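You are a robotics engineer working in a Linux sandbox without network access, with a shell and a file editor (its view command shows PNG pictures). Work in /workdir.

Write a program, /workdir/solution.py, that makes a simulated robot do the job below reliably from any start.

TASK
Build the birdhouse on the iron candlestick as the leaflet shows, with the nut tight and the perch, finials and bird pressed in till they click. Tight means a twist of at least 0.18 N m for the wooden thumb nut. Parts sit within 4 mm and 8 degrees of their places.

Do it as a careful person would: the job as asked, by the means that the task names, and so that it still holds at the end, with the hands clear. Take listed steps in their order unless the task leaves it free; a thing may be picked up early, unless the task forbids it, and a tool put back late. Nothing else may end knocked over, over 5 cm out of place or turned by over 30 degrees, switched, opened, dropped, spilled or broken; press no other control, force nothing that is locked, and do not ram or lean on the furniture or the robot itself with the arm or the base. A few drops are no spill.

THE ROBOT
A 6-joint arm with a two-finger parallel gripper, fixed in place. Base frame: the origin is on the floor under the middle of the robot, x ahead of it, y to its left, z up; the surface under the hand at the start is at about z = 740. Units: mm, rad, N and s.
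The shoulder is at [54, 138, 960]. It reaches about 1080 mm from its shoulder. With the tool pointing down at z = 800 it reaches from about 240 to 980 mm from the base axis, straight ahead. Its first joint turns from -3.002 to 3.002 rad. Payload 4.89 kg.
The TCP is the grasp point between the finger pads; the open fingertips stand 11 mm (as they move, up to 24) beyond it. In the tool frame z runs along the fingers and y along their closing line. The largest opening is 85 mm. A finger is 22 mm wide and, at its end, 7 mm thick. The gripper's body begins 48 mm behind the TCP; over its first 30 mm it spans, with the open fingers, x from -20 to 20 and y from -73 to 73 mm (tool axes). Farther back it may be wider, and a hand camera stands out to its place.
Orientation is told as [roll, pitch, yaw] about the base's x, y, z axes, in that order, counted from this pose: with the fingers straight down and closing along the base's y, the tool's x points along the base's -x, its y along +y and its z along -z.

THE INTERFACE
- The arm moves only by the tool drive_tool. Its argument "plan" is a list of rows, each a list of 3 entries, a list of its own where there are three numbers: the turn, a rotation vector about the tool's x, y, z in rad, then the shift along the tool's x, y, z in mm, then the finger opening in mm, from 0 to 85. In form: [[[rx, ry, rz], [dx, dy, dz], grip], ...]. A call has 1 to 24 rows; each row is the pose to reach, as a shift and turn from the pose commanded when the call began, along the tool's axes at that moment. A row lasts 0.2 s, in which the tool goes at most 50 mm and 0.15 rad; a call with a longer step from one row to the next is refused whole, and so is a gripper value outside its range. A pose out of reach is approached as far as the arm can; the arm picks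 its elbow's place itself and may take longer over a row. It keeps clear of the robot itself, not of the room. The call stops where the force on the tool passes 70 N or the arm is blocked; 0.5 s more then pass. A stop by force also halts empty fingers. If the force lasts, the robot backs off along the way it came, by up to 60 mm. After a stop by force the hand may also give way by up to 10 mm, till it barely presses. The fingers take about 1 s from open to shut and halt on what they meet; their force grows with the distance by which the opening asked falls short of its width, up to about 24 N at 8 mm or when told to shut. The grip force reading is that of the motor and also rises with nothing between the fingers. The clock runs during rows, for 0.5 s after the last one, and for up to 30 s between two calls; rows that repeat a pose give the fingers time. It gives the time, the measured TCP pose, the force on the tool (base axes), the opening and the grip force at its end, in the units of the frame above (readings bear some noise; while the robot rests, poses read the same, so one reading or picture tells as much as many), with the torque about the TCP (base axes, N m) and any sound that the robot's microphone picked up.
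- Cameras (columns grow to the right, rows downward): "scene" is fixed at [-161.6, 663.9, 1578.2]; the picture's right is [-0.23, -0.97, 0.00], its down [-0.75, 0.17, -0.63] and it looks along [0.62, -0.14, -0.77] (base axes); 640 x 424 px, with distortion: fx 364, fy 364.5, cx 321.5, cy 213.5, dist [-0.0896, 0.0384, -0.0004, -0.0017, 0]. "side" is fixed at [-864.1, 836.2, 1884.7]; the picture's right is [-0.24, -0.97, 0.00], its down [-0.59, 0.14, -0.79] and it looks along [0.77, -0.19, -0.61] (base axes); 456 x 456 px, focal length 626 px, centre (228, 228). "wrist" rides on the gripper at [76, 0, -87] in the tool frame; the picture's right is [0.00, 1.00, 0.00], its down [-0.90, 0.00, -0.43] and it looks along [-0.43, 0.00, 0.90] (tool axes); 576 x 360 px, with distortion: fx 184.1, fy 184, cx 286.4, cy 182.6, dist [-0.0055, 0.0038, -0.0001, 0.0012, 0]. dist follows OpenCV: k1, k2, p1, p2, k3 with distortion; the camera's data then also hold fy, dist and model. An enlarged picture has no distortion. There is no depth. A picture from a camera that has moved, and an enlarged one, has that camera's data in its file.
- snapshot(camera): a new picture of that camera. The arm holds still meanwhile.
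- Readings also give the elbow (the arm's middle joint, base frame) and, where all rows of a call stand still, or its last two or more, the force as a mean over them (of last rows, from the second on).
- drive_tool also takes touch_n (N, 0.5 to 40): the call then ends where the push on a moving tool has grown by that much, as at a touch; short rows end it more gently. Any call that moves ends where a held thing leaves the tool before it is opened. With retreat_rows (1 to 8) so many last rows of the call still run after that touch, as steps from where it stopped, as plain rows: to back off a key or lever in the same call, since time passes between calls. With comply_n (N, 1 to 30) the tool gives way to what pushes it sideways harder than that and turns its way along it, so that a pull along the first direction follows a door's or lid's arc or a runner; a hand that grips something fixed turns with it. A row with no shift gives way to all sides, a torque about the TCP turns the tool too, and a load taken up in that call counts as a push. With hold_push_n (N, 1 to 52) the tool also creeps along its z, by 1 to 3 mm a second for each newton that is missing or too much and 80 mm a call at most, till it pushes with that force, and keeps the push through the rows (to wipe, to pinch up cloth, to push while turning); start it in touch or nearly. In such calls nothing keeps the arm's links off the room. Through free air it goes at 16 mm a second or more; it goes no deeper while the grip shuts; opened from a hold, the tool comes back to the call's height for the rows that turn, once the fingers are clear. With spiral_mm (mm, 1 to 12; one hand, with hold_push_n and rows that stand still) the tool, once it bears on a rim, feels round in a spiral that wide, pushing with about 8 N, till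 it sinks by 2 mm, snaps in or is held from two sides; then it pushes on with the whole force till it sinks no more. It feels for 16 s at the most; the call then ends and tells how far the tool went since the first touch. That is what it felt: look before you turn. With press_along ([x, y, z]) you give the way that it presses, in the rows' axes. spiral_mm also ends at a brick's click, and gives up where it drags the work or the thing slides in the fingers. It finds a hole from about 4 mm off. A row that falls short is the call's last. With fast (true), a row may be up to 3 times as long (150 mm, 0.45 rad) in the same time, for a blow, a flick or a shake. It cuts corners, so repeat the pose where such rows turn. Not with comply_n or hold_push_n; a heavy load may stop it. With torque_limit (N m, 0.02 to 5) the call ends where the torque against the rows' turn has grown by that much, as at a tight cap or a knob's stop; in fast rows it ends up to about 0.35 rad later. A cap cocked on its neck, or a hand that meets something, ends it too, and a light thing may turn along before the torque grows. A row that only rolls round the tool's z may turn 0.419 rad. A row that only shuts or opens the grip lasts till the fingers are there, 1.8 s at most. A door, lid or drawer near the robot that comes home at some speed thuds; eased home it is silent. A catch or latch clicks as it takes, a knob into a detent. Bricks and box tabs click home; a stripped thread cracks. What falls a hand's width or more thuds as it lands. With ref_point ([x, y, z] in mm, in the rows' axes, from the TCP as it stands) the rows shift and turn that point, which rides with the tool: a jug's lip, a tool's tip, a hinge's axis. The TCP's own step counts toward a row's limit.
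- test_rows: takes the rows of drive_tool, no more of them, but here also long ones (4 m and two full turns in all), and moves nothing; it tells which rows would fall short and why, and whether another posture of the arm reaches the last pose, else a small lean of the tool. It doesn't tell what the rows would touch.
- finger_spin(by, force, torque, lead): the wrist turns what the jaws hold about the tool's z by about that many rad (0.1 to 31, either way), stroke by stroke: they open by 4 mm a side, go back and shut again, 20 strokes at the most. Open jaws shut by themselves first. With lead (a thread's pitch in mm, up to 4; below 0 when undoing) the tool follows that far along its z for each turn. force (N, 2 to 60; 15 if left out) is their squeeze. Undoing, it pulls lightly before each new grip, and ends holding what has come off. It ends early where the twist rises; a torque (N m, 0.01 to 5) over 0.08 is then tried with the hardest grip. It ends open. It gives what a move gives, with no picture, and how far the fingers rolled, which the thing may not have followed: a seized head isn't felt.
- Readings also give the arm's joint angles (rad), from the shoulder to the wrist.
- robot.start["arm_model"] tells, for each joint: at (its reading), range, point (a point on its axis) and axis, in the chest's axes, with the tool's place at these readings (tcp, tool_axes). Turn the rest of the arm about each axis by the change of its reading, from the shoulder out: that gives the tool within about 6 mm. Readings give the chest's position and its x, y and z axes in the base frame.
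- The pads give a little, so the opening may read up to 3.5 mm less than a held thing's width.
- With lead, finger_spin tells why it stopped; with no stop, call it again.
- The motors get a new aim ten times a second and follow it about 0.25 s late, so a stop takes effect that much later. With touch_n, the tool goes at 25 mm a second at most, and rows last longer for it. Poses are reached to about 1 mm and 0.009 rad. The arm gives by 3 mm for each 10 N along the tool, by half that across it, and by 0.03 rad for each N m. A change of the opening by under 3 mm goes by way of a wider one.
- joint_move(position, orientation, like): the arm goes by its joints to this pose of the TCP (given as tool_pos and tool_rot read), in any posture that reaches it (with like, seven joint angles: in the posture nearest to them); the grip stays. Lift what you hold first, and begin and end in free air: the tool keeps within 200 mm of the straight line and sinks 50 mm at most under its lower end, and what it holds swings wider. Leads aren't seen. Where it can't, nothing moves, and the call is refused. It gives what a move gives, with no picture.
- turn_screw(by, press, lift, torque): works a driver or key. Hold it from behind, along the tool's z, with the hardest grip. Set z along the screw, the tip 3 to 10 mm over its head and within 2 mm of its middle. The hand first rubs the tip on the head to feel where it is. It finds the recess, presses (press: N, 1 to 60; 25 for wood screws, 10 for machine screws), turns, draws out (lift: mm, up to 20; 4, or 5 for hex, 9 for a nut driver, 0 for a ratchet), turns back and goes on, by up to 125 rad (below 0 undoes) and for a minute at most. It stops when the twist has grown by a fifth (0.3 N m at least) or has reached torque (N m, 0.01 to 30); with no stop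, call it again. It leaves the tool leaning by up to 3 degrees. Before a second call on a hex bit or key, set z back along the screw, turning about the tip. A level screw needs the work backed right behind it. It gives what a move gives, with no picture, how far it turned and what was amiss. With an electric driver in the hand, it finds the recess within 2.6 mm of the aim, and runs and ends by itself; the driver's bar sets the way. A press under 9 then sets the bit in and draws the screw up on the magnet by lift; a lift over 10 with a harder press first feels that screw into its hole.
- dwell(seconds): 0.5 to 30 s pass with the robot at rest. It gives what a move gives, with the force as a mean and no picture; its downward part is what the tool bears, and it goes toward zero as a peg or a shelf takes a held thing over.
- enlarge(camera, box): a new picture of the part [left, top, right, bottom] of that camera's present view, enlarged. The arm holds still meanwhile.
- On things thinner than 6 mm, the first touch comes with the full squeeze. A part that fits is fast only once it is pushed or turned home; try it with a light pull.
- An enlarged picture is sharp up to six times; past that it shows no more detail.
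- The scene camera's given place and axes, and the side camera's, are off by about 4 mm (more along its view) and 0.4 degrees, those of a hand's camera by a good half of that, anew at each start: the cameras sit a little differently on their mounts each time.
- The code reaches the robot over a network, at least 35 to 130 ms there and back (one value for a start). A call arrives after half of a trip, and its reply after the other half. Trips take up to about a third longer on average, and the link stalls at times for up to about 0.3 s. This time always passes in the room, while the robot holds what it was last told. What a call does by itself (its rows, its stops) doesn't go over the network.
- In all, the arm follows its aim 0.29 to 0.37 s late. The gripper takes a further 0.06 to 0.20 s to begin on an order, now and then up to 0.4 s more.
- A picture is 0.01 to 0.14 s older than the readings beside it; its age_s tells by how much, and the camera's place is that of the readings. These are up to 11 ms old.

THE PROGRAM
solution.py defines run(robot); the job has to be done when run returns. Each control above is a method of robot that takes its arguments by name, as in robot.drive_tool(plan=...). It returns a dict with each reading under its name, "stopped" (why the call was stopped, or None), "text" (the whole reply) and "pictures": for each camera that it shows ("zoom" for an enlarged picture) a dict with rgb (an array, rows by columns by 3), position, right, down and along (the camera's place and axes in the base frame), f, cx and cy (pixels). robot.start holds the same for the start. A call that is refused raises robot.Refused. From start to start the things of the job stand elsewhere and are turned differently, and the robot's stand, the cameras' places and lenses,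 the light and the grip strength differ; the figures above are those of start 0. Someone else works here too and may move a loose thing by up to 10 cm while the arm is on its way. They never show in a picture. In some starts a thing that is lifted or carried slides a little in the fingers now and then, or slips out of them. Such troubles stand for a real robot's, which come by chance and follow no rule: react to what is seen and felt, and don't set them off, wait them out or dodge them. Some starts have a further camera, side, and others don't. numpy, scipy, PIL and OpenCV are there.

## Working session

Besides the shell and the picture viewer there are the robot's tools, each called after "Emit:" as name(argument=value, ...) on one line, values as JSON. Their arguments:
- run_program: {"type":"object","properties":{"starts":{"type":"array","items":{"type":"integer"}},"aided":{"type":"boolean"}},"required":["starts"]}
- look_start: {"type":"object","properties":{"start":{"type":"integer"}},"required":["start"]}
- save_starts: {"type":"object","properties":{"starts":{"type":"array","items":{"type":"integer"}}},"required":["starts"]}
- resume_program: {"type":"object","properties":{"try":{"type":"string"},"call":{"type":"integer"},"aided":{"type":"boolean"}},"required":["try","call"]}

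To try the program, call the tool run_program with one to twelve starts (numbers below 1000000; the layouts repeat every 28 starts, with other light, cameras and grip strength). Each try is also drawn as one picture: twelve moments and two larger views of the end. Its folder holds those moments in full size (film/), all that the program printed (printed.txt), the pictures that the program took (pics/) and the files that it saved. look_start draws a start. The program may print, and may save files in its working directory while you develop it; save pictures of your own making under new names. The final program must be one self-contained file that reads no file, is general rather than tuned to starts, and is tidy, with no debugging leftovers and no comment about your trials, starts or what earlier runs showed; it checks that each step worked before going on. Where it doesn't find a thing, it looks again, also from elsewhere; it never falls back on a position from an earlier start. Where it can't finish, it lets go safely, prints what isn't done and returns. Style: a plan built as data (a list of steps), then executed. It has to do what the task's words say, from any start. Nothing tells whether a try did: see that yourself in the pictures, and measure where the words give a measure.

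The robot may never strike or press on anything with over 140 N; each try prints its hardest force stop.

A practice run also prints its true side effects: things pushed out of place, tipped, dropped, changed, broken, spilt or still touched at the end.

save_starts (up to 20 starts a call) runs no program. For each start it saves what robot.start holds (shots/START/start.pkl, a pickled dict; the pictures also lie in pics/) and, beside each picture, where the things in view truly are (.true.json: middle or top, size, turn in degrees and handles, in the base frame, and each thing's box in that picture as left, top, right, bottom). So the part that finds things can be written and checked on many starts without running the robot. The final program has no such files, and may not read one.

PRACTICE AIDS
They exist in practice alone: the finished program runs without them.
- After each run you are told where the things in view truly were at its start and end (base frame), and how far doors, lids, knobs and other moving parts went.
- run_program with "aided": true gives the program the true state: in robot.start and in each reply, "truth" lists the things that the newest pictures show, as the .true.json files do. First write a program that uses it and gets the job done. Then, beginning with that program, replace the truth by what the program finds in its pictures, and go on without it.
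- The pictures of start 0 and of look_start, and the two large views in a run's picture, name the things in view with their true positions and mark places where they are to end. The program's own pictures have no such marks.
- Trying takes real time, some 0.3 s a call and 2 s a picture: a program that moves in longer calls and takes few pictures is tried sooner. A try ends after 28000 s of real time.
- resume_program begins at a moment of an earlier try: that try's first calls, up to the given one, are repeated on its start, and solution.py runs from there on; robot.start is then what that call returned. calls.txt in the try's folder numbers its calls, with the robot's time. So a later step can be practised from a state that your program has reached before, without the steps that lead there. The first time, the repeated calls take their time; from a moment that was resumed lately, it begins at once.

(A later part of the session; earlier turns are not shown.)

Emit:
run_program(starts=[1,2,3,5,6,7,8,9])

```text
start 1: the program ran to its end; ended at 1051 s after 663 calls; force stops 0; side effects: none; picture: runs/019_start1/film.png
truly, at the start (base frame, mm): iron candlestick middle [611.0, 650.0, 787.0], turned -165.0 degrees; birdhouse floor middle [347.0, 629.0, 753.0], turned 142.0 degrees; plain back gable middle [429.0, 924.0, 815.0], turned -29.0 degrees; front gable middle [555.0, 853.0, 816.0], turned -29.0 degrees; side wall middle [792.0, 530.0, 784.0], turned -32.0 degrees; side wall middle [884.0, 473.0, 784.0], turned -32.0 degrees; birdhouse roof middle [667.0, 387.0, 786.0], turned 34.0 degrees; fence picket middle [685.0, 239.0, 773.0], turned -53.0 degrees; fence picket middle [725.0, 269.0, 773.0], turned -53.0 degrees; fence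 picket middle [765.0, 299.0, 773.0], turned -53.0 degrees; fence picket middle [714.0, 201.0, 773.0], turned -53.0 degrees; fence picket middle [754.0, 231.0, 773.0], turned -53.0 degrees; fence picket middle [794.0, 261.0, 773.0], turned -53.0 degrees; wooden thumb nut middle [469.0, 463.0, 749.0], turned -168.0 degrees; pine perch middle [227.0, 820.0, 777.0], turned -54.0 degrees; ridge finial middle [292.0, 867.0, 774.0], turned -54.0 degrees
truly, at the end (base frame, mm): iron candlestick middle [611.0, 649.0, 787.0], turned -165.0 degrees; birdhouse floor middle [617.0, 627.0, 828.0], turned 15.0 degrees; plain back gable middle [601.0, 688.0, 882.0], turned -165.0 degrees; front gable middle [622.0, 611.0, 882.0], turned 15.0 degrees; side wall middle [649.0, 660.0, 865.0], turned 105.0 degrees; side wall middle [572.0, 639.0, 865.0], turned -75.0 degrees; birdhouse roof middle [611.0, 650.0, 929.0], turned -165.0 degrees; fence picket middle [654.0, 564.0, 844.0], turned 15.0 degrees; fence picket middle [675.0, 569.0, 844.0], turned 16.0 degrees; fence picket middle [696.0, 575.0, 844.0], turned 15.0 degrees; fence picket middle [617.0, 554.0, 844.0], turned 15.0 degrees; fence picket middle [596.0, 548.0, 844.0], turned 15.0 degrees; fence picket middle [575.0, 542.0, 844.0], turned 16.0 degrees; wooden thumb nut middle [611.0, 649.0, 836.0], turned -139.0 degrees; pine perch middle [628.0, 589.0, 867.0], turned -165.0 degrees; ridge finial middle [624.0, 601.0, 986.0], turned -105.0 degrees
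calls 663 real 1522

start 2: the program ran to its end; ended at 524 s after 267 calls; force stops 0; side effects: house perch is still touched; picture: runs/019_start2/film.png
truly, at the start (base frame, mm): iron candlestick middle [633.0, 570.0, 787.0], turned -56.0 degrees; birdhouse floor middle [389.0, 611.0, 753.0], turned 31.0 degrees; plain back gable middle [420.0, 837.0, 815.0], turned -42.0 degrees; front gable middle [527.0, 741.0, 816.0], turned -42.0 degrees; side wall middle [770.0, 459.0, 784.0], turned -44.0 degrees; side wall middle [847.0, 383.0, 784.0], turned -44.0 degrees; birdhouse roof middle [610.0, 321.0, 786.0], turned 144.0 degrees; fence picket middle [686.0, 163.0, 773.0], turned -23.0 degrees; fence picket middle [706.0, 209.0, 773.0], turned -23.0 degrees; fence picket middle [726.0, 255.0, 773.0], turned -23.0 degrees; fence picket middle [730.0, 144.0, 773.0], turned -23.0 degrees; fence picket middle [750.0, 190.0, 773.0], turned -23.0 degrees; fence picket middle [770.0, 236.0, 773.0], turned -23.0 degrees; wooden thumb nut middle [481.0, 486.0, 749.0], turned -117.0 degrees; pine perch middle [237.0, 738.0, 777.0], turned -31.0 degrees; ridge finial middle [278.0, 807.0, 774.0], turned -31.0 degrees
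truly, at the end (base frame, mm): iron candlestick middle [646.0, 579.0, 787.0], turned -56.0 degrees; birdhouse floor middle [627.0, 566.0, 828.0], turned -56.0 degrees; plain back gable middle [687.0, 606.0, 884.0], turned 124.0 degrees; front gable middle [622.0, 562.0, 883.0], turned -56.0 degrees; side wall middle [675.0, 550.0, 871.0], turned 34.0 degrees; side wall middle [630.0, 616.0, 871.0], turned 34.0 degrees; birdhouse roof middle [610.0, 321.0, 786.0], turned 144.0 degrees; fence picket middle [686.0, 163.0, 773.0], turned -23.0 degrees; fence picket middle [706.0, 209.0, 773.0], turned -23.0 degrees; fence picket middle [726.0, 255.0, 773.0], turned -23.0 degrees; fence picket middle [730.0, 144.0, 773.0], turned -23.0 degrees; fence picket middle [750.0, 190.0, 773.0], turned -23.0 degrees; fence picket middle [770.0, 236.0, 773.0], turned -23.0 degrees; wooden thumb nut middle [646.0, 579.0, 836.0], turned -91.0 degrees; pine perch middle [600.0, 547.0, 869.0], turned -55.0 degrees; ridge finial middle [278.0, 807.0, 774.0], turned -31.0 degrees
#267 click Trouble the perch does not click
#267 travel Trouble there is no clear way for the hand
#267 travel Trouble there is no clear way for the hand
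#267 travel Trouble there is no clear way for the hand
#267 travel Trouble there is no clear way for the hand
#267 travel Trouble there is no clear way for the hand
#267 travel Trouble there is no clear way for the hand
#267 travel Trouble there is no clear way for the hand
#267 travel Trouble there is no clear way for the hand
#267 travel Trouble there is no clear way for the hand
#267 travel Trouble there is no clear way for the hand
#267 travel Trouble there is no clear way for the hand
#267 travel Trouble there is no clear way for the hand
#267 travel Trouble there is no clear way for the hand
#267 travel Trouble there is no clear way for the hand
#267 travel Trouble there is no clear way for the hand
GAVE UP there is no clear way for the hand
calls 267 real 791

start 3: the program ran to its end; ended at 648 s after 354 calls; force stops 0; side effects: none; picture: runs/019_start3/film.png
truly, at the start (base frame, mm): iron candlestick middle [470.0, 623.0, 787.0], turned -134.0 degrees; birdhouse floor middle [241.0, 640.0, 753.0], turned -53.0 degrees; plain back gable middle [366.0, 923.0, 815.0], turned -20.0 degrees; front gable middle [501.0, 874.0, 816.0], turned -20.0 degrees; side wall middle [652.0, 560.0, 784.0], turned -54.0 degrees; side wall middle [715.0, 472.0, 784.0], turned -54.0 degrees; birdhouse roof middle [522.0, 390.0, 786.0], turned -154.0 degrees; fence picket middle [585.0, 260.0, 773.0], turned -40.0 degrees; fence picket middle [617.0, 298.0, 773.0], turned -40.0 degrees; fence picket middle [649.0, 337.0, 773.0], turned -40.0 degrees; fence picket middle [622.0, 229.0, 773.0], turned -40.0 degrees; fence picket middle [654.0, 268.0, 773.0], turned -40.0 degrees; fence picket middle [686.0, 306.0, 773.0], turned -40.0 degrees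; wooden thumb nut middle [354.0, 421.0, 749.0], turned -8.0 degrees; pine perch middle [166.0, 844.0, 777.0], turned -38.0 degrees; ridge finial middle [214.0, 907.0, 774.0], turned -38.0 degrees
truly, at the end (base frame, mm): iron candlestick middle [469.0, 623.0, 787.0], turned -134.0 degrees; birdhouse floor middle [453.0, 607.0, 828.0], turned -44.0 degrees; plain back gable middle [496.0, 652.0, 882.0], turned 136.0 degrees; front gable middle [441.0, 595.0, 882.0], turned -44.0 degrees; side wall middle [440.0, 652.0, 865.0], turned 46.0 degrees; side wall middle [497.0, 596.0, 865.0], turned 46.0 degrees; birdhouse roof middle [522.0, 390.0, 786.0], turned -154.0 degrees; fence picket middle [426.0, 534.0, 834.0], turned -43.0 degrees; fence picket middle [434.0, 526.0, 847.0], turned -43.0 degrees; fence picket middle [649.0, 337.0, 773.0], turned -40.0 degrees; fence picket middle [389.0, 570.0, 844.0], turned 136.0 degrees; fence picket middle [654.0, 268.0, 773.0], turned -40.0 degrees; fence picket middle [686.0, 306.0, 773.0], turned -40.0 degrees; wooden thumb nut middle [469.0, 623.0, 836.0], turned 17.0 degrees; pine perch middle [425.0, 578.0, 867.0], turned -44.0 degrees; ridge finial middle [214.0, 907.0, 774.0], turned -38.0 degrees
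#354 do Trouble the picket 5 is lost
GAVE UP the picket 5 is lost
calls 354 real 940

start 5: the program ran to its end; ended at 328 s after 114 calls; force stops 0; side effects: none; picture: runs/019_start5/film.png
truly, at the start (base frame, mm): iron candlestick middle [475.0, 669.0, 787.0], turned -45.0 degrees; birdhouse floor middle [321.0, 766.0, 753.0], turned -140.0 degrees; plain back gable middle [368.0, 934.0, 815.0], turned -44.0 degrees; front gable middle [471.0, 833.0, 816.0], turned -44.0 degrees; side wall middle [648.0, 687.0, 784.0], turned -39.0 degrees; side wall middle [733.0, 620.0, 784.0], turned -39.0 degrees; birdhouse roof middle [582.0, 520.0, 786.0], turned 133.0 degrees; fence picket middle [602.0, 354.0, 773.0], turned -54.0 degrees; fence picket middle [643.0, 384.0, 773.0], turned -54.0 degrees; fence picket middle [683.0, 413.0, 773.0], turned -54.0 degrees; fence picket middle [631.0, 315.0, 773.0], turned -54.0 degrees; fence picket middle [671.0, 345.0, 773.0], turned -54.0 degrees; fence picket middle [711.0, 375.0, 773.0], turned -54.0 degrees; wooden thumb nut middle [184.0, 709.0, 749.0], turned 51.0 degrees; pine perch middle [108.0, 875.0, 777.0], turned -76.0 degrees; ridge finial middle [185.0, 895.0, 774.0], turned -76.0 degrees
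truly, at the end (base frame, mm): iron candlestick middle [475.0, 669.0, 787.0], turned -45.0 degrees; birdhouse floor middle [459.0, 653.0, 828.0], turned -45.0 degrees; plain back gable middle [368.0, 934.0, 815.0], turned -44.0 degrees; front gable middle [471.0, 833.0, 816.0], turned -44.0 degrees; side wall middle [648.0, 687.0, 784.0], turned -39.0 degrees; side wall middle [733.0, 620.0, 784.0], turned -39.0 degrees; birdhouse roof middle [582.0, 520.0, 786.0], turned 133.0 degrees; fence picket middle [602.0, 354.0, 773.0], turned -54.0 degrees; fence picket middle [643.0, 384.0, 773.0], turned -54.0 degrees; fence picket middle [683.0, 413.0, 773.0], turned -54.0 degrees; fence picket middle [631.0, 315.0, 773.0], turned -54.0 degrees; fence picket middle [671.0, 345.0, 773.0], turned -54.0 degrees; fence picket middle [711.0, 375.0, 773.0], turned -54.0 degrees; wooden thumb nut middle [475.0, 669.0, 836.0], turned 44.0 degrees; pine perch middle [108.0, 875.0, 777.0], turned -76.0 degrees; ridge finial middle [185.0, 895.0, 774.0], turned -76.0 degrees
#32 pick Trouble the floor has been moved
#114 screw Trouble the nut does not come tight
#114 do Trouble the nut is lost
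GAVE UP the nut is lost
calls 114 real 509

start 6: the program ran to its end; ended at 600 s after 355 calls; force stops 0; side effects: none; picture: runs/019_start6/film.png
truly, at the start (base frame, mm): iron candlestick middle [577.0, 507.0, 787.0], turned -166.0 degrees; birdhouse floor middle [396.0, 608.0, 753.0], turned -52.0 degrees; plain back gable middle [595.0, 832.0, 815.0], turned -20.0 degrees; front gable middle [731.0, 783.0, 816.0], turned -20.0 degrees; side wall middle [779.0, 542.0, 784.0], turned -50.0 degrees; side wall middle [849.0, 460.0, 784.0], turned -50.0 degrees; birdhouse roof middle [714.0, 387.0, 786.0], turned 52.0 degrees; fence picket middle [744.0, 226.0, 773.0], turned -37.0 degrees; fence picket middle [774.0, 266.0, 773.0], turned -37.0 degrees; fence picket middle [804.0, 306.0, 773.0], turned -37.0 degrees; fence picket middle [783.0, 197.0, 773.0], turned -37.0 degrees; fence picket middle [813.0, 237.0, 773.0], turned -37.0 degrees; fence picket middle [843.0, 277.0, 773.0], turned -37.0 degrees; wooden thumb nut middle [645.0, 298.0, 749.0], turned -145.0 degrees; pine perch middle [328.0, 788.0, 777.0], turned -38.0 degrees; ridge finial middle [378.0, 850.0, 774.0], turned -38.0 degrees
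truly, at the end (base frame, mm): iron candlestick middle [577.0, 506.0, 787.0], turned -166.0 degrees; birdhouse floor middle [555.0, 501.0, 828.0], turned -76.0 degrees; plain back gable middle [615.0, 516.0, 882.0], turned 104.0 degrees; front gable middle [732.0, 783.0, 816.0], turned -22.0 degrees; side wall middle [779.0, 542.0, 784.0], turned -50.0 degrees; side wall middle [849.0, 460.0, 784.0], turned -50.0 degrees; birdhouse roof middle [714.0, 387.0, 786.0], turned 52.0 degrees; fence picket middle [744.0, 226.0, 773.0], turned -37.0 degrees; fence picket middle [774.0, 266.0, 773.0], turned -37.0 degrees; fence picket middle [804.0, 306.0, 773.0], turned -37.0 degrees; fence picket middle [783.0, 197.0, 773.0], turned -37.0 degrees; fence picket middle [813.0, 237.0, 773.0], turned -37.0 degrees; fence picket middle [843.0, 277.0, 773.0], turned -37.0 degrees; wooden thumb nut middle [577.0, 506.0, 836.0], turned -95.0 degrees; pine perch middle [328.0, 788.0, 777.0], turned -38.0 degrees; ridge finial middle [378.0, 850.0, 774.0], turned -38.0 degrees
#182 pick Trouble the front gable could not be grasped
#195 pick Trouble the front gable could not be grasped
#206 pick Trouble the front gable could not be grasped
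#218 pick Trouble the front gable could not be grasped
#231 pick Trouble the front gable could not be grasped
#242 pick Trouble the front gable could not be grasped
#254 pick Trouble the front gable could not be grasped
#265 pick Trouble the front gable could not be grasped
#276 pick Trouble the front gable could not be grasped
#288 pick Trouble the front gable could not be grasped
#299 pick Trouble the front gable could not be grasped
#310 pick Trouble the front gable could not be grasped
#322 pick Trouble the front gable could not be grasped
#333 pick Trouble the front gable could not be grasped
#344 pick Trouble the front gable could not be grasped
#355 pick Trouble the front gable could not be grasped
GAVE UP the front gable could not be grasped
calls 355 real 806

start 7: the program ran to its end; ended at 363 s after 142 calls; force stops 0; side effects: none; picture: runs/019_start7/film.png
truly, at the start (base frame, mm): iron candlestick middle [433.0, 551.0, 787.0], turned 19.0 degrees; birdhouse floor middle [366.0, 749.0, 753.0], turned -137.0 degrees; plain back gable middle [365.0, 983.0, 815.0], turned -36.0 degrees; front gable middle [482.0, 898.0, 816.0], turned -36.0 degrees; side wall middle [708.0, 622.0, 784.0], turned -45.0 degrees; side wall middle [784.0, 545.0, 784.0], turned -45.0 degrees; birdhouse roof middle [627.0, 495.0, 786.0], turned -128.0 degrees; fence picket middle [672.0, 344.0, 773.0], turned -36.0 degrees; fence picket middle [702.0, 384.0, 773.0], turned -36.0 degrees; fence picket middle [731.0, 424.0, 773.0], turned -36.0 degrees; fence picket middle [711.0, 315.0, 773.0], turned -36.0 degrees; fence picket middle [740.0, 356.0, 773.0], turned -36.0 degrees; fence picket middle [770.0, 396.0, 773.0], turned -36.0 degrees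; wooden thumb nut middle [166.0, 748.0, 749.0], turned -42.0 degrees; pine perch middle [206.0, 839.0, 777.0], turned -32.0 degrees; ridge finial middle [247.0, 907.0, 774.0], turned -32.0 degrees
truly, at the end (base frame, mm): iron candlestick middle [433.0, 551.0, 787.0], turned 19.0 degrees; birdhouse floor middle [412.0, 544.0, 828.0], turned -71.0 degrees; plain back gable middle [366.0, 983.0, 816.0], turned -35.0 degrees; front gable middle [481.0, 899.0, 816.0], turned -36.0 degrees; side wall middle [708.0, 622.0, 784.0], turned -45.0 degrees; side wall middle [784.0, 545.0, 784.0], turned -45.0 degrees; birdhouse roof middle [627.0, 495.0, 786.0], turned -128.0 degrees; fence picket middle [672.0, 344.0, 773.0], turned -36.0 degrees; fence picket middle [702.0, 384.0, 773.0], turned -36.0 degrees; fence picket middle [731.0, 424.0, 773.0], turned -36.0 degrees; fence picket middle [711.0, 315.0, 773.0], turned -36.0 degrees; fence picket middle [740.0, 356.0, 773.0], turned -36.0 degrees; fence picket middle [770.0, 396.0, 773.0], turned -36.0 degrees; wooden thumb nut middle [433.0, 551.0, 836.0], turned -55.0 degrees; pine perch middle [206.0, 839.0, 777.0], turned -32.0 degrees; ridge finial middle [247.0, 907.0, 774.0], turned -32.0 degrees
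#142 pick Trouble the back gable slipped out
#142 do Trouble the back gable is lost
GAVE UP the back gable is lost
calls 142 real 570

start 8: the program ran to its end; ended at 435 s after 200 calls; force stops 0; side effects: none; picture: runs/019_start8/film.png
truly, at the start (base frame, mm): iron candlestick middle [619.0, 684.0, 787.0], turned 127.0 degrees; birdhouse floor middle [354.0, 674.0, 753.0], turned 139.0 degrees; plain back gable middle [366.0, 950.0, 815.0], turned -49.0 degrees; front gable middle [460.0, 840.0, 816.0], turned -49.0 degrees; side wall middle [788.0, 574.0, 784.0], turned -58.0 degrees; side wall middle [845.0, 482.0, 784.0], turned -58.0 degrees; birdhouse roof middle [653.0, 458.0, 786.0], turned -125.0 degrees; fence picket middle [709.0, 292.0, 773.0], turned -36.0 degrees; fence picket middle [738.0, 332.0, 773.0], turned -36.0 degrees; fence picket middle [767.0, 373.0, 773.0], turned -36.0 degrees; fence picket middle [747.0, 264.0, 773.0], turned -36.0 degrees; fence picket middle [777.0, 304.0, 773.0], turned -36.0 degrees; fence picket middle [806.0, 345.0, 773.0], turned -36.0 degrees; wooden thumb nut middle [540.0, 387.0, 749.0], turned -119.0 degrees; pine perch middle [174.0, 791.0, 777.0], turned -29.0 degrees; ridge finial middle [213.0, 861.0, 774.0], turned -29.0 degrees
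truly, at the end (base frame, mm): iron candlestick middle [618.0, 683.0, 787.0], turned 127.0 degrees; birdhouse floor middle [600.0, 670.0, 828.0], turned -53.0 degrees; plain back gable middle [366.0, 950.0, 815.0], turned -49.0 degrees; front gable middle [460.0, 840.0, 816.0], turned -49.0 degrees; side wall middle [788.0, 574.0, 784.0], turned -58.0 degrees; side wall middle [845.0, 482.0, 784.0], turned -58.0 degrees; birdhouse roof middle [653.0, 458.0, 786.0], turned -125.0 degrees; fence picket middle [709.0, 292.0, 773.0], turned -36.0 degrees; fence picket middle [738.0, 332.0, 773.0], turned -36.0 degrees; fence picket middle [767.0, 373.0, 773.0], turned -36.0 degrees; fence picket middle [747.0, 264.0, 773.0], turned -36.0 degrees; fence picket middle [777.0, 304.0, 773.0], turned -36.0 degrees; fence picket middle [806.0, 345.0, 773.0], turned -36.0 degrees; wooden thumb nut middle [618.0, 683.0, 836.0], turned -157.0 degrees; pine perch middle [174.0, 791.0, 777.0], turned -29.0 degrees; ridge finial middle [213.0, 861.0, 774.0], turned -29.0 degrees
#101 insert Trouble the floor does not go in
#200 screw Trouble the nut does not come tight
#200 do Trouble the nut is lost
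GAVE UP the nut is lost
calls 200 real 648

start 9: the program ran to its end; ended at 53 s after 53 calls; force stops 0; side effects: none; picture: runs/019_start9/film.png
truly, at the start (base frame, mm): iron candlestick middle [528.0, 719.0, 787.0], turned 84.0 degrees; birdhouse floor middle [258.0, 674.0, 753.0], turned -56.0 degrees; plain back gable middle [326.0, 993.0, 815.0], turned -46.0 degrees; front gable middle [427.0, 890.0, 816.0], turned -46.0 degrees; side wall middle [660.0, 610.0, 784.0], turned -29.0 degrees; side wall middle [754.0, 557.0, 784.0], turned -29.0 degrees; birdhouse roof middle [571.0, 424.0, 786.0], turned -10.0 degrees; fence picket middle [682.0, 301.0, 773.0], turned -37.0 degrees; fence picket middle [712.0, 340.0, 773.0], turned -37.0 degrees; fence picket middle [742.0, 380.0, 773.0], turned -37.0 degrees; fence picket middle [720.0, 272.0, 773.0], turned -37.0 degrees; fence picket middle [750.0, 311.0, 773.0], turned -37.0 degrees; fence picket middle [780.0, 351.0, 773.0], turned -37.0 degrees; wooden thumb nut middle [416.0, 491.0, 749.0], turned 129.0 degrees; pine perch middle [148.0, 830.0, 777.0], turned -42.0 degrees; ridge finial middle [202.0, 889.0, 774.0], turned -42.0 degrees
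truly, at the end (base frame, mm): iron candlestick middle [528.0, 719.0, 787.0], turned 84.0 degrees; birdhouse floor middle [258.0, 674.0, 753.0], turned -56.0 degrees; plain back gable middle [326.0, 993.0, 815.0], turned -46.0 degrees; front gable middle [427.0, 890.0, 816.0], turned -46.0 degrees; side wall middle [660.0, 610.0, 784.0], turned -29.0 degrees; side wall middle [754.0, 557.0, 784.0], turned -29.0 degrees; birdhouse roof middle [571.0, 424.0, 786.0], turned -10.0 degrees; fence picket middle [682.0, 301.0, 773.0], turned -37.0 degrees; fence picket middle [712.0, 340.0, 773.0], turned -37.0 degrees; fence picket middle [742.0, 380.0, 773.0], turned -37.0 degrees; fence picket middle [720.0, 272.0, 773.0], turned -37.0 degrees; fence picket middle [750.0, 311.0, 773.0], turned -37.0 degrees; fence picket middle [780.0, 351.0, 773.0], turned -37.0 degrees; wooden thumb nut middle [416.0, 491.0, 749.0], turned 129.0 degrees; pine perch middle [148.0, 830.0, 777.0], turned -42.0 degrees; ridge finial middle [202.0, 889.0, 774.0], turned -42.0 degrees
#53 survey Trouble could not find the leaflet
GAVE UP could not find the leaflet
calls 53 real 121
```

```bash
cd /workdir; grep -n "STEP 6" runs/019_start1/log.txt; sed -n '/STEP 6/,/STEP 8/p' runs/019_start1/log.txt | cut -c1-150 | grep -v " drive [0-9]*  p.* F.-*0\.[0-9], -*0\.[0-9], -*0\.[0-9]\]" ; echo ......; sed -n '/STEP 13/,$p' runs/019_start1/log.txt | cut -c1-150 | grep -E "touch|snap|left|check|refine|inspect|PICK"
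```

```text
223:STEP 6 call 234
STEP 6 call 234
PICK perch -> front gable cost 1.5 off 30 lean -0 w16 play 0 real 746
    #235 t505.5 drive 2  p[568.5, 652.6, 994.8] F[1.1, -0.4, 0.9] w31.7   
  v52 locate tray ok 0.69 | 0.0 1.2 0.2 / 0.0 0.0 0.0
    #241 t514.8 drive 4 {'touch_n': 6} p[224.3, 812.2, 810.0] F[0.7, 0.3, -1.4] w31.7   
  v53 pick perch ok 0.54 | -0.2 0.1 -0.0 / 0.2 0.1 -0.0
  v54 inspect perch ok 0.65 0.64 | -0.3 0.0 0.1 / -0.2 0.6 -0.0
  v55 locate candlestick ok 0.61 | -0.9 -1.6 -0.5 / -0.1 0.0 -0.1
  v56 inspect perch ok 0.63 0.62 | -0.0 -0.1 -0.0 / -0.1 0.2 0.0
  v57 refine candlestick ok 0.63 | 0.2 0.1 0.3 / -0.1 -0.0 -0.2
  v58 refine front gable ok 0.64 | -0.4 0.3 0.2 / -0.0 0.3 0.5
  lined up for front gable
    #263 t544.5 drive 9 {'touch_n': 6} p[633.0, 557.7, 875.4] F[1.3, -0.8, 0.0] w15.8   
  left 0.1 0.0 -1.5 / 0.2 -0.1 -0.3
    #264 t545.7 drive 2  p[632.6, 559.1, 875.7] F[0.1, -1.2, 1.7] w15.8  snap 
  left 0.2 -0.3 -3.0 / 0.2 -0.2 -0.3
  v59 check perch ok 0.72 | -0.0 -0.6 0.3 / -0.2 -0.5 0.1
  check True 0.6 0.5
STEP 7 call 268
PICK picket 1 -> floor cost 4.4 off 50 lean -0 w14 play 0 real 809
  v60 locate picket rack ok 0.74 | -1.2 -0.7 0.0 / 0.0 -0.0 -0.0
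    #273 t560.1 drive 4  p[658.2, 218.6, 802.8] F[1.0, 0.0, 0.3] w30.0   
    #274 t561.7 drive 4 {'touch_n': 6} p[670.1, 228.0, 791.1] F[0.4, 0.6, 0.0] w30.0   
  v61 pick picket 1 ok 0.95 | 0.1 -0.1 -0.0 / 0.2 -0.0 -0.0
    #277 t564.2 drive 1  p[669.9, 228.0, 791.0] F[1.3, 0.0, 0.0] w14.1   
    #279 t568.1 drive 7  p[669.2, 227.8, 974.8] F[0.0, 0.4, -1.4] w14.1   
  v62 inspect picket 1 ok 0.96 0.88 | -0.1 0.1 0.1 / -0.1 -0.3 0.1
  v63 locate candlestick ok 0.55 | -0.3 0.1 -0.1 / 0.0 -0.0 0.2
  v64 inspect picket 1 ok 0.97 0.88 | -0.0 -0.0 0.0 / -0.1 -0.0 -0.0
  v65 refine candlestick ok 0.56 | 0.0 -0.3 0.4 / -0.0 0.0 -0.1
  lined up for floor
    #292 t582.1 drive 9 {'touch_n': 6} p[659.8, 543.0, 867.8] F[0.3, 1.4, 0.7] w14.1 stopped in row 7: the force on the tool changed by as much a  
  v66 inspect picket 1 ok 0.96 0.88 | -0.0 0.0 0.0 / 0.0 0.1 -0.0
    #296 t585.4 drive 1  p[659.6, 542.3, 874.3] F[0.3, -0.4, 1.2] w14.1   
    #297 t587.4 drive 9 {'touch_n': 6} p[659.8, 542.9, 868.0] F[-0.6, 0.2, 0.0] w14.1 stopped in row 7: the force on the tool changed by as much a  
    #298 t588.5 drive 2  p[660.8, 542.0, 875.5] F[0.0, -1.7, 0.0] w14.1   
  v67 inspect picket 1 ok 0.96 0.88 | -0.0 0.0 -0.0 / -0.0 0.1 -0.1
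    #302 t592.6 drive 9 {'touch_n': 6} p[660.7, 543.8, 867.2] F[-0.1, 0.4, -0.9] w14.1 stopped in row 7: the force on the tool changed by as much a  
    #303 t593.8 drive 2  p[661.7, 542.7, 876.3] F[-1.4, 0.1, -0.2] w14.1   
  v68 inspect picket 1 ok 0.97 0.88 | -0.0 0.1 0.0 / 0.1 0.1 -0.0
    #307 t597.8 drive 8 {'touch_n': 6} p[659.4, 542.8, 868.2] F[0.4, 1.0, 1.2] w14.1 stopped in row 7: the force on the tool changed by as much a  
  v69 inspect picket 1 ok 0.96 0.88 | -0.0 0.0 -0.0 / 0.0 0.1 -0.1
    #312 t603.0 drive 8 {'touch_n': 6} p[660.1, 543.3, 867.3] F[-0.9, 0.9, -0.2] w14.1 stopped in row 7: the force on the tool changed by as much a  
  v70 inspect picket 1 ok 0.96 0.88 | -0.0 0.0 -0.0 / 0.0 0.1 0.0
    #316 t606.4 drive 1  p[660.3, 540.6, 875.0] F[0.5, -0.5, -1.0] w14.1   
    #317 t608.2 drive 9 {'touch_n': 6} p[660.4, 541.3, 870.2] F[0.8, -0.1, 0.6] w14.1 stopped in row 6: the force on the tool changed by as much a  
    #318 t609.1 drive 1  p[660.5, 541.3, 875.1] F[0.2, 0.1, -1.0] w14.1   
  v71 inspect picket 1 ok 0.93 0.88 | -0.0 0.0 -0.0 / 0.0 0.1 -0.0
    #322 t613.0 drive 8 {'touch_n': 6} p[662.3, 543.1, 868.9] F[-1.1, -1.0, 0.1] w14.1 stopped in row 6: the force on the tool changed by as much a  
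  v72 inspect picket 1 ok 0.94 0.88 | -0.1 -0.0 -0.0 / -0.0 0.1 0.0
    #326 t616.2 drive 1  p[658.4, 541.9, 874.8] F[-0.1, -1.0, 0.3] w14.1   
    #327 t618.2 drive 9 {'touch_n': 6} p[658.4, 542.0, 868.7] F[2.7, 0.1, 1.6] w14.1 stopped in row 7: the force on the tool changed by as much a  
  v73 inspect picket 1 ok 0.94 0.89 | -0.1 0.0 -0.0 / -0.0 0.1 0.0
    #332 t623.8 drive 8 {'touch_n': 6} p[660.1, 544.3, 861.0] F[0.3, -2.5, 4.1] w14.1   
  left 0.3 1.3 0.5 / -0.1 -0.0 0.0
  v74 check picket 1 ok 0.93 | 0.3 0.8 0.2 / -0.4 0.3 0.2
  check True 1.1 0.5
STEP 8 call 336
......
PICK roof -> floor cost 0.9 off 0 lean 0 w19 play 0 real 1243
    #530 t872.6 drive 4 {'touch_n': 6} p[667.0, 386.6, 838.9] F[0.2, -0.2, -0.4] w34.9   
  v121 inspect roof ok 0.76 0.65 | -0.3 -0.2 -0.2 / -0.2 0.0 0.1
  v123 inspect roof ok 0.75 0.64 | 0.0 0.1 -0.1 / 0.0 -0.0 0.0
  v124 refine candlestick ok 0.58 | 0.5 0.2 -0.1 / 0.0 0.0 0.0
    #550 t903.3 drive 11 {'touch_n': 6} p[610.3, 649.9, 981.9] F[0.8, 0.0, 1.4] w18.7   
  left -0.1 -0.3 -1.0 / -0.1 0.0 0.1
  v125 check roof ok 0.77 | 0.3 0.1 -1.1 / 0.1 0.4 0.1
  check True 1.2 0.4
PICK finial 1 -> roof cost 0.7 off 12 lean 0 w17 play 0 real 1313
    #561 t920.6 drive 4 {'touch_n': 6} p[259.0, 779.3, 794.6] F[-0.7, 0.1, 1.5] w33.3   
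  v128 inspect finial 1 ok 0.73 0.66 | 0.3 -0.2 0.0 / -0.1 -0.3 0.0
  v130 inspect finial 1 ok 0.80 0.72 | 0.1 -0.1 0.0 / -0.1 -0.0 0.0
  v131 refine candlestick ok 0.62 | 0.3 0.4 0.0 / 0.0 -0.0 0.1
  v132 refine roof ok 0.65 | 0.0 -0.0 0.0 / -0.0 -0.0 -0.0
    #581 t944.8 drive 9 {'touch_n': 6} p[598.7, 693.6, 1007.5] F[0.3, 0.1, 4.5] w17.0  snap 
  left 0.3 -0.0 0.4 / 0.1 0.3 -0.1
  left 0.3 -0.0 0.4 / 0.1 0.3 -0.1
  v133 check finial 1 ok 0.73 | -0.3 -0.2 0.2 / 0.3 -0.1 -0.0
  check True 0.5 0.3
PICK finial 2 -> roof cost 0.1 off 0 lean -0 w17 play 0 real 1374
    #592 t965.3 drive 4 {'touch_n': 6} p[292.5, 866.3, 793.9] F[-0.2, -0.9, -0.2] w33.3   
  v136 inspect finial 2 ok 0.77 0.67 | 0.2 0.3 0.0 / 0.2 0.1 -0.0
  v138 inspect finial 2 ok 0.74 0.65 | 0.0 0.1 0.0 / 0.0 -0.0 -0.0
  v139 refine candlestick ok 0.67 | 0.1 -0.2 0.2 / -0.1 -0.1 0.1
  v140 refine roof ok 0.83 | -0.0 0.3 -0.2 / 0.2 0.0 0.1
    #613 t992.7 drive 9 {'touch_n': 6} p[624.0, 601.0, 1007.8] F[0.3, 0.0, 0.5] w16.8 stopped in row 9: the force on the tool changed by as much a sna
  left 0.3 0.2 0.6 / 0.1 -0.2 -0.0
  left 0.3 0.2 0.6 / 0.1 -0.2 -0.0
  v141 check finial 2 ok 0.84 | -0.2 -0.2 0.3 / -0.0 0.1 -0.0
  check True 0.4 0.1
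PICK bird -> roof cost 0.1 off 0 lean 0 w23 play 0 real 1441
    #623 t1006.6 drive 4 {'touch_n': 6} p[320.9, 828.6, 799.2] F[-0.2, 0.2, -1.1] w39.2   
  v144 inspect bird ok 0.87 0.81 | 0.2 -0.2 0.0 / 0.1 -0.2 -0.0
  v146 inspect bird ok 0.86 0.78 | 0.0 -0.0 0.0 / -0.0 -0.0 0.0
  v147 refine candlestick ok 0.73 | 0.3 -0.1 -0.0 / -0.0 -0.1 -0.0
  v148 refine roof ok 0.86 | 0.1 -0.0 -0.0 / -0.0 -0.0 -0.1
    #643 t1030.4 drive 9 {'touch_n': 6} p[612.0, 649.9, 1020.9] F[-0.5, -1.0, 0.4] w22.8 stopped in row 7: the force on the tool changed by as much a 
  v149 inspect bird ok 0.86 0.79 | 0.1 0.0 0.0 / -0.1 -0.1 0.0
    #648 t1035.2 drive 8 {'touch_n': 6} p[613.2, 649.7, 1021.4] F[-0.6, -0.3, 0.0] w22.8 stopped in row 6: the force on the tool changed by as much a 
  v150 inspect bird ok 0.86 0.78 | -0.0 -0.1 0.0 / -0.0 0.0 -0.0
    #653 t1040.0 drive 8 {'touch_n': 6} p[615.2, 650.7, 1023.2] F[-0.3, 0.3, -0.1] w22.8 stopped in row 5: the force on the tool changed by as much a 
  v151 inspect bird ok 0.84 0.77 | 0.0 0.0 0.0 / -0.1 -0.1 0.0
    #658 t1045.6 drive 8 {'touch_n': 6} p[611.9, 649.7, 1012.4] F[-0.1, -0.6, 0.2] w22.8 stopped in row 8: the force on the tool changed by as much a 
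  left -1.6 0.1 0.9 / 0.0 -0.0 -0.2
  left -1.6 0.1 0.9 / 0.0 -0.0 -0.2
  v152 check bird ok 0.84 | -1.6 0.1 0.2 / 0.0 -0.6 -0.3
  check True 1.7 0.7
```

```bash
cd /workdir && sed -n '/STEP 6/,$p' runs/019_start2/log.txt | cut -c1-150 | head -48 | tail -36; ls runs/019_start1/film
```

```text
    #241 t494.3 drive 20  p[465.9, 565.0, 918.2] F[-0.1, -0.4, 0.5] w16.1   
  v49 inspect perch ok 0.99 0.91 | -0.1 -0.0 0.0 / 0.0 0.1 0.0
  v50 locate candlestick FAIL 0.48 | 0.0 0.0 0.0 / 0.0 0.0 0.0
  v51 search candlestick ok 0.49 0.16 0.13 0.15 0.07 0.10 0.08 | 1.1 0.3 -0.3 / 0.2 -0.0 -0.1
    #246 t500.2 drive 6  p[537.5, 493.5, 918.6] F[-0.7, -1.0, -0.1] w16.1   
    #247 t501.3 drive 2  p[536.3, 493.6, 872.0] F[0.3, 0.4, -0.7] w16.1   
  v52 inspect perch ok 0.98 0.90 | -0.1 0.1 0.0 / 0.1 0.1 -0.0
  v53 refine candlestick ok 0.67 | -0.9 0.5 0.1 / 0.1 0.0 0.2
  v54 refine front gable ok 0.89 | -0.1 0.8 0.5 / 0.3 0.0 0.3
  lined up for front gable
    #254 t506.2 drive 2  p[546.6, 501.1, 871.8] F[-0.3, 0.7, 0.6] w16.1   
    #255 t508.7 drive 9 {'touch_n': 6} p[560.5, 510.2, 871.7] F[-1.8, -1.3, -0.1] w16.1   
  left 0.0 -0.3 -2.2 / 0.0 -0.0 -0.0
    #256 t510.0 drive 3  p[561.4, 511.2, 871.6] F[-2.2, -1.7, -0.3] w16.1   
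    #257 t511.3 drive 3  p[562.1, 511.7, 871.9] F[-4.6, -4.8, -0.4] w16.1   
    #258 t512.6 drive 3  p[563.1, 512.6, 872.3] F[-5.9, -4.4, 0.4] w16.1   
    #259 t514.0 drive 3  p[564.5, 513.1, 872.3] F[-6.5, -3.3, 1.5] w16.1   
    #260 t515.3 drive 3  p[566.3, 514.5, 872.4] F[-6.4, -5.1, 2.1] w16.1   
    #261 t516.6 drive 3  p[568.4, 515.5, 872.4] F[-6.2, -5.4, 1.6] w16.1   
    #262 t517.9 drive 3  p[569.7, 516.7, 872.7] F[-6.7, -3.5, 1.1] w16.1   
    #263 t519.2 drive 3  p[570.8, 517.8, 872.7] F[-7.1, -4.6, 1.9] w16.1   
    #264 t520.5 drive 3  p[572.7, 518.4, 872.5] F[-6.5, -3.8, 2.6] w16.1   
    #265 t521.8 drive 3  p[574.7, 519.8, 872.8] F[-6.3, -4.5, 2.5] w16.1   
    #266 t523.1 drive 3  p[576.0, 520.9, 872.7] F[-7.1, -5.1, 2.6] w16.1   
    #267 t524.4 drive 3  p[577.8, 522.2, 872.8] F[-6.5, -4.3, 2.7] w16.1   
  !! click Trouble the perch does not click
  !! travel Trouble there is no clear way for the hand
  !! travel Trouble there is no clear way for the hand
  !! travel Trouble there is no clear way for the hand
  !! travel Trouble there is no clear way for the hand
  !! travel Trouble there is no clear way for the hand
  !! travel Trouble there is no clear way for the hand
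  !! travel Trouble there is no clear way for the hand
  !! travel Trouble there is no clear way for the hand
  !! travel Trouble there is no clear way for the hand
  !! travel Trouble there is no clear way for the hand
00_0s.png
01_40s.png
02_70s.png
03_98s.png
04_123s.png
05_159s.png
06_358s.png
07_441s.png
08_547s.png
09_675s.png
10_876s.png
11_1051s.png
```

```bash
cd /workdir && F() { cut -c1-135 | grep -vE "drive [0-9]+  p\[[^]]*\] F\[-?[01]\.[0-9], -?[01]\.[0-9], -?[012]\.[0-9]\] w[0-9.]+ *$"; }; echo == 3; sed -n '/STEP 7/,$p' runs/019_start3/log.txt | F | grep -vE "inspect|locate|refine"; echo == 5; sed -n '/STEP 1 /,$p' runs/019_start5/log.txt | F | tail -9; echo == 8;  sed -n '/STEP 0 /,$p' runs/019_start8/log.txt | F | grep -v inspect | head -42;  tail -8 runs/019_start8/log.txt | cut -c1-200
```

```text
== 3
STEP 7 call 243
PICK picket 6 -> floor cost 3.5 off 35 lean -0 w6 play 0 real 730
    #251 t505.2 drive 4 {'touch_n': 6} p[576.7, 266.1, 797.2] F[0.0, 0.1, -0.1] w22.3   
  v51 pick picket 6 ok 0.99 | 0.3 -0.2 0.0 / 0.4 0.2 0.3
  v54 search candlestick ok 0.46 0.09 0.12 0.08 0.09 0.07 0.08 | 0.0 -0.3 0.3 / 0.0 -0.1 0.3
  lined up for floor
    #270 t533.6 drive 9 {'touch_n': 6} p[428.5, 530.7, 874.4] F[-0.3, -0.2, 0.4] w6.1   
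  left -1.4 -0.5 -1.4 / -0.2 0.1 -0.2
  v57 check picket 6 ok 0.41 | -0.8 -0.3 0.2 / 0.3 -0.7 -0.2
  check True 1.2 0.8
STEP 8 call 274
PICK picket 3 -> floor cost 3.0 off 25 lean 0 w6 play 0 real 794
    #280 t546.8 drive 4 {'touch_n': 6} p[629.8, 222.9, 798.9] F[0.2, 0.5, 0.8] w22.2   
  v59 pick picket 3 ok 0.97 | -0.4 0.0 0.0 / -0.1 -0.2 0.1
  lined up for floor
    #302 t576.5 drive 9 {'touch_n': 6} p[381.4, 574.6, 870.2] F[0.1, -0.5, 0.5] w6.0 stopped in row 9: the force on the tool changed by
  left 0.2 0.4 1.0 / -0.2 -0.1 0.1
  v64 check picket 3 ok 0.89 | 0.2 -0.1 0.1 / 0.2 0.2 -0.1
  check True 0.3 0.3
STEP 9 call 306
PICK picket 5 -> floor cost 1.9 off 25 lean -0 w6 play 0 real 851
    #314 t598.4 drive 4 {'touch_n': 6} p[623.1, 292.8, 798.2] F[-0.1, 0.7, -0.1] w22.2   
  v66 pick picket 5 ok 0.94 | -0.3 0.1 -0.0 / -0.2 -0.1 0.1
  v73 search candlestick ok 0.43 0.11 0.13 0.08 0.08 0.05 0.08 | 0.1 0.5 0.2 / 0.0 0.1 -0.0
  lined up for floor
    #345 t638.1 drive 9 {'touch_n': 6} p[435.8, 526.2, 883.1] F[-0.3, 0.2, 0.8] w6.1 stopped in row 9: the force on the tool changed by
    #350 t643.6 drive 8 {'touch_n': 6} p[436.8, 524.2, 884.1] F[-0.6, -0.4, -0.6] w6.1   
  left 0.9 -0.2 -1.8 / 0.0 -0.0 0.1
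  v77 check picket 5 FAIL 0.16 | 0.0 0.0 0.0 / 0.0 -0.0 0.0
  check False 0.0 0.0
  !! do Trouble the picket 5 is lost
== 5
  v18 inspect nut ok 0.91 0.79 | -0.2 0.0 -0.1 / 0.2 0.5 -0.0
  v19 refine candlestick ok 0.66 | 0.6 -0.2 -0.1 / 0.0 -0.0 -0.1
  lined up for floor
    #109 t155.0 drive 5 {'touch_n': 4} p[474.3, 667.7, 859.6] F[0.3, 0.5, 0.3] w33.6 stopped in row 5: the force on the tool changed by
    #110 t223.2 finge 0 {'by': 31, 'force': 15, 'torque': 0.25, 'lead': 1.25} p[474.9, 669.0, 858.3] F[0.2, 0.4, 0.3] w50.3   
    #111 t289.6 finge 0 {'by': 31, 'force': 15, 'torque': 0.25, 'lead': 1.25} p[475.1, 669.7, 857.0] F[0.7, 0.0, -0.1] w50.3   
    #112 t325.5 finge 0 {'by': 31, 'force': 15, 'torque': 0.25, 'lead': 1.25} p[474.9, 669.5, 856.8] F[0.7, 0.3, -0.6] w49.6 the twist 
  !! screw Trouble the nut does not come tight
  !! do Trouble the nut is lost
== 8
STEP 0 call 26
PICK floor -> candlestick cost 1.2 off 0 lean -0 w16 play 0 real 85
  v1 locate floor ok 0.66 | -0.3 -0.3 0.3 / 0.0 -0.0 0.1
    #32 t53.4 drive 4 {'touch_n': 6} p[382.4, 704.8, 781.4] F[-0.1, -0.7, 0.0] w32.5   
  v2 pick floor ok 0.68 | -0.6 -0.3 0.3 / 0.4 -0.1 -0.0
  v4 locate candlestick FAIL 0.33 | 0.0 0.0 0.0 / 0.0 0.0 0.0
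  v5 search candlestick ok 0.40 0.28 0.24 0.14 0.22 0.17 0.10 | -0.8 -1.2 -0.0 / -0.0 0.0 -0.3
  lined up for candlestick
    #53 t82.8 drive 14 {'touch_n': 6} p[568.4, 650.5, 866.0] F[0.7, 0.1, -0.3] w16.8 stopped in row 11: the force on the tool changed b
    #58 t89.1 drive 13 {'touch_n': 6} p[568.7, 651.6, 865.5] F[0.2, 0.1, -1.3] w16.8 stopped in row 11: the force on the tool changed b
    #63 t95.4 drive 14 {'touch_n': 6} p[569.1, 650.2, 865.8] F[0.3, 0.6, -0.2] w16.8 stopped in row 11: the force on the tool changed b
    #68 t101.7 drive 13 {'touch_n': 6} p[567.0, 651.6, 865.5] F[-0.4, 0.0, 0.4] w17.2 stopped in row 11: the force on the tool changed 
    #73 t107.9 drive 13 {'touch_n': 6} p[570.4, 653.2, 865.9] F[-0.7, 0.2, 0.6] w17.0 stopped in row 10: the force on the tool changed 
    #78 t114.4 drive 14 {'touch_n': 6} p[567.8, 650.8, 865.6] F[0.4, -0.2, -0.1] w17.2 stopped in row 12: the force on the tool changed
    #83 t120.7 drive 14 {'touch_n': 6} p[570.0, 647.3, 865.6] F[-2.7, -0.3, 0.2] w17.2 stopped in row 11: the force on the tool changed
    #88 t127.0 drive 13 {'touch_n': 6} p[567.0, 653.6, 865.7] F[0.5, -0.6, 0.8] w17.2 stopped in row 10: the force on the tool changed 
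    #93 t133.2 drive 13 {'touch_n': 6} p[571.0, 653.2, 866.0] F[0.3, -0.3, -0.3] w17.2 stopped in row 10: the force on the tool changed
    #98 t139.5 drive 13 {'touch_n': 6} p[567.7, 648.1, 864.0] F[0.4, -0.5, 0.2] w17.2 stopped in row 11: the force on the tool changed 
  !! insert Trouble the floor does not go in
  lined up for None
    #112 t154.6 drive 3 {'touch_n': 6} p[443.6, 539.9, 781.2] F[-0.6, -0.8, 1.8] w16.8 stopped in row 3: the force on the tool changed 
  left -0.5 0.5 1.2 / 0.2 -0.2 -0.3
  v19 check floor ok 0.72 | -0.3 0.5 0.4 / 0.3 -0.2 -0.2
  check True 0.6 0.4
PICK floor -> candlestick cost 0.0 off 0 lean -0 w40 play 0 real 295
  v20 locate floor ok 0.70 | 0.6 0.1 0.3 / 0.0 0.1 -0.1
    #122 t168.8 drive 4 {'touch_n': 6} p[444.2, 539.4, 778.1] F[1.0, -1.0, -1.3] w56.3   
  v21 pick floor ok 0.71 | 0.5 -0.4 0.1 / 0.2 0.4 0.1
  v23 locate candlestick ok 0.83 | 4.3 -2.4 -0.2 / 0.2 0.0 -0.1
  lined up for candlestick
    #139 t191.0 drive 13 {'touch_n': 6} p[566.9, 644.4, 860.0] F[-1.5, 0.1, 0.4] w40.3 stopped in row 11: the force on the tool changed
    #144 t197.3 drive 13 {'touch_n': 6} p[568.1, 645.0, 861.0] F[-1.8, -1.2, -0.9] w40.3 stopped in row 11: the force on the tool chang
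    #149 t203.4 drive 13 {'touch_n': 6} p[569.0, 646.1, 862.2] F[-0.3, -0.4, 0.6] w40.3 stopped in row 9: the force on the tool changed
    #154 t209.8 drive 14 {'touch_n': 6} p[566.8, 646.2, 860.7] F[-2.0, -1.4, 1.5] w40.3 stopped in row 11: the force on the tool change
    #159 t216.2 drive 13 {'touch_n': 6} p[569.4, 645.4, 861.9] F[-0.8, 0.3, -1.0] w40.3 stopped in row 11: the force on the tool change
    #164 t223.5 drive 14 {'touch_n': 6} p[566.8, 645.6, 852.3] F[0.1, -0.9, -0.3] w40.3 stopped in row 14: the force on the tool change
  left -0.0 -0.8 1.3 / 0.5 -0.1 -0.2
  v30 check floor ok 0.73 | -0.3 -0.4 1.2 / 0.1 0.2 -0.1
  check True 1.3 0.2
STEP 1 call 168
PICK nut -> floor cost 2.0 off 0 lean 0 w34 play 0 real 394
  v31 locate nut ok 0.78 | 3.1 -2.1 -0.0 / 0.0 0.0 0.3
    #195 t260.0 drive 4 {'touch_n': 4} p[617.6, 683.1, 862.1] F[-0.9, 0.1, -0.1] w33.5 stopped in row 4: the force on the tool changed by as much a  
    #196 t328.2 finge 0 {'by': 31, 'force': 15, 'torque': 0.25, 'lead': 1.25} p[618.3, 682.9, 858.8] F[1.2, -1.0, -1.2] w50.0   
    #197 t394.4 finge 0 {'by': 31, 'force': 15, 'torque': 0.25, 'lead': 1.25} p[618.2, 683.3, 857.6] F[-0.4, 0.1, -0.2] w49.3   
    #198 t431.9 finge 0 {'by': 31, 'force': 15, 'torque': 0.25, 'lead': 1.25} p[618.3, 683.4, 857.8] F[0.2, -0.7, 0.3] w49.3 the twist at the wrist rose to the torque asked for  
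    #199 t432.9 drive 1  p[618.3, 683.4, 857.8] F[-0.6, 1.1, -0.9] w49.3   
    #200 t434.6 drive 5  p[617.3, 685.6, 917.4] F[-0.4, -0.7, 0.1] w49.3   
  !! screw Trouble the nut does not come tight
  !! do Trouble the nut is lost
```

```bash
cd /workdir && echo == 6; sed -n '/STEP 3 /,$p' runs/019_start6/log.txt | cut -c1-135 | head -32; echo == 7; sed -n '/STEP 2 /,$p' runs/019_start7/log.txt | cut -c1-150; echo == 9; grep leaflet runs/019_start9/log.txt | cut -c1-150; echo; grep -h mount runs/019*/log.txt
```

```text
== 6
STEP 3 call 169
PICK front gable -> floor cost 8.5 off 32 lean -23 w14 play 0 real 584
    #170 t392.8 drive 24  p[679.7, 577.6, 1002.1] F[0.5, 0.5, -1.2] w30.3   
    #171 t398.1 drive 23  p[699.0, 693.7, 1007.6] F[0.4, -0.2, -0.5] w30.3   
    #172 t400.3 drive 8  p[692.6, 754.6, 1017.4] F[-0.2, 0.8, 1.0] w30.3   
    #173 t401.6 drive 3  p[693.3, 753.6, 955.1] F[-1.0, -0.4, 0.2] w30.3   
  v31 locate gable rack ok 0.72 | -0.3 -0.5 0.1 / -0.1 -0.0 0.0
    #176 t404.2 drive 4  p[710.6, 766.4, 913.4] F[0.0, 0.3, -0.7] w30.3   
    #177 t405.7 drive 4 {'touch_n': 6} p[719.8, 774.3, 898.8] F[0.1, 0.3, 0.2] w30.3   
  v32 pick front gable ok 0.75 | -0.2 -0.6 0.1 / -0.5 -0.0 -0.0
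    #180 t408.5 drive 1  p[719.4, 774.3, 902.0] F[-1.6, 0.5, 4.7] w0.0   
    #181 t410.2 drive 1  p[719.3, 774.3, 902.1] F[-0.2, 0.3, 0.0] w30.0   
    #182 t411.8 drive 5  p[694.8, 756.9, 950.1] F[0.5, 0.0, -1.3] w30.0   
  !! pick Trouble the front gable could not be grasped
PICK front gable -> floor cost 8.7 off 31 lean -23 w14 play 0 real 606
    #183 t412.8 drive 1  p[695.0, 755.8, 954.3] F[0.2, 0.0, 0.7] w30.0   
    #184 t413.7 drive 1  p[692.5, 755.2, 954.2] F[-0.5, 0.1, -0.3] w30.0   
  v33 locate gable rack ok 0.69 | -0.0 -0.1 0.0 / -0.1 0.0 -0.1
    #187 t416.3 drive 4  p[712.5, 768.0, 913.2] F[-0.4, -0.3, 0.1] w30.0   
    #188 t417.8 drive 4 {'touch_n': 6} p[719.2, 774.4, 898.6] F[0.2, 0.8, -0.1] w30.0   
  v34 pick front gable ok 0.71 | 0.1 -0.3 0.0 / -0.0 0.0 -0.1
    #191 t419.8 drive 1  p[719.2, 774.4, 898.8] F[0.5, -0.1, -0.2] w30.0   
    #192 t420.7 drive 1  p[720.4, 774.1, 898.4] F[0.7, 0.2, 0.1] w30.0   
    #193 t422.4 drive 1  p[719.9, 774.5, 902.1] F[-1.8, 0.0, 5.4] w0.3   
    #194 t424.3 drive 1  p[719.8, 774.5, 902.4] F[-0.6, -0.3, 1.1] w30.0   
    #195 t425.9 drive 5  p[693.7, 756.7, 949.7] F[0.5, -0.3, 0.2] w30.0   
  !! pick Trouble the front gable could not be grasped
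PICK front gable -> floor cost 8.7 off 31 lean -23 w14 play 0 real 621
    #196 t426.9 drive 1  p[694.7, 757.2, 953.7] F[1.2, 0.0, -0.3] w30.0   
    #197 t427.8 drive 1  p[693.2, 755.3, 954.6] F[-0.2, 0.6, -0.1] w30.0   
  v35 locate gable rack ok 0.64 | 0.1 0.3 0.1 / -0.1 0.0 0.3
    #200 t430.4 drive 4  p[713.0, 767.9, 914.2] F[-0.5, 0.4, -0.5] w30.0   
== 7
STEP 2 call 129
PICK back gable -> floor cost 8.7 off 32 lean 23 w14 play 0 real 552
    #130 t346.7 drive 2  p[433.1, 550.2, 953.3] F[0.4, 0.6, -0.1] w30.3   
    #131 t351.4 drive 20  p[363.5, 936.5, 952.7] F[-0.1, -0.1, 0.3] w30.0   
  v14 locate gable rack ok 0.61 | 0.6 -1.3 -0.1 / -0.0 -0.0 0.2
    #134 t354.3 drive 4  p[361.9, 958.8, 913.9] F[0.5, -0.1, -0.4] w30.1   
    #135 t355.9 drive 4 {'touch_n': 6} p[361.6, 969.0, 898.2] F[-0.1, 1.0, 0.1] w29.9   
  v15 pick back gable ok 0.85 | -0.2 -0.3 -0.1 / -0.0 -0.0 -0.2
    #138 t358.0 drive 1  p[361.6, 969.0, 898.2] F[0.2, 0.9, -0.2] w29.9   
    #139 t359.0 drive 1  p[361.7, 969.0, 898.2] F[-0.2, -0.8, -0.4] w29.9   
    #140 t359.9 drive 1  p[362.7, 968.7, 898.3] F[0.2, -0.3, -0.7] w29.9   
    #141 t361.5 drive 1  p[362.6, 968.7, 898.3] F[-0.2, 0.3, 0.7] w12.1   
    #142 t363.1 drive 5  p[362.5, 969.1, 914.3] F[0.4, 0.4, 0.5] w0.0 stopped in row 5: the held thing left the tool; the commande  
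  !! pick Trouble the back gable slipped out
  !! do Trouble the back gable is lost
== 9
  v0 search leaflet FAIL 0.00 0.37 0.30 0.23 0.19 0.13 0.09 | 0.0 0.0 0.0 / 0.0 0.0 0.0
  v0 search leaflet FAIL 0.00 0.29 0.15 0.14 0.16 0.16 0.14 | 0.0 0.0 0.0 / 0.0 0.0 0.0
  v0 search leaflet FAIL 0.00 0.19 0.20 0.19 0.36 0.15 0.17 | 0.0 0.0 0.0 / 0.0 0.0 0.0
  v0 search leaflet FAIL 0.00 0.27 0.28 0.29 0.22 0.26 0.38 | 0.0 0.0 0.0 / 0.0 0.0 0.0
  v0 search leaflet FAIL 0.00 0.35 0.25 0.25 0.29 0.18 0.22 | 0.0 0.0 0.0 / 0.0 0.0 0.0
  v0 search leaflet FAIL 0.00 0.24 0.19 0.21 0.27 0.13 0.20 | 0.0 0.0 0.0 / 0.0 0.0 0.0
  !! survey Trouble could not find the leaflet

  mount 0.9 1.2 -2.5 / -0.2 -0.0 0.0 table 740.5
  mount -0.3 0.1 0.3 / 0.2 0.1 -0.1 table 740.3
  mount 0.1 2.6 -0.8 / -0.1 0.1 -0.2 table 739.6
  mount 1.6 -1.1 -3.0 / -0.0 -0.3 0.2 table 738.9
  mount 0.2 1.2 -3.8 / -0.1 0.1 -0.1 table 739.7
  mount 1.1 1.0 -4.3 / -0.1 -0.2 0.1 table 740.0
  mount -2.5 -0.2 -1.2 / -0.3 0.2 -0.1 table 741.4
```

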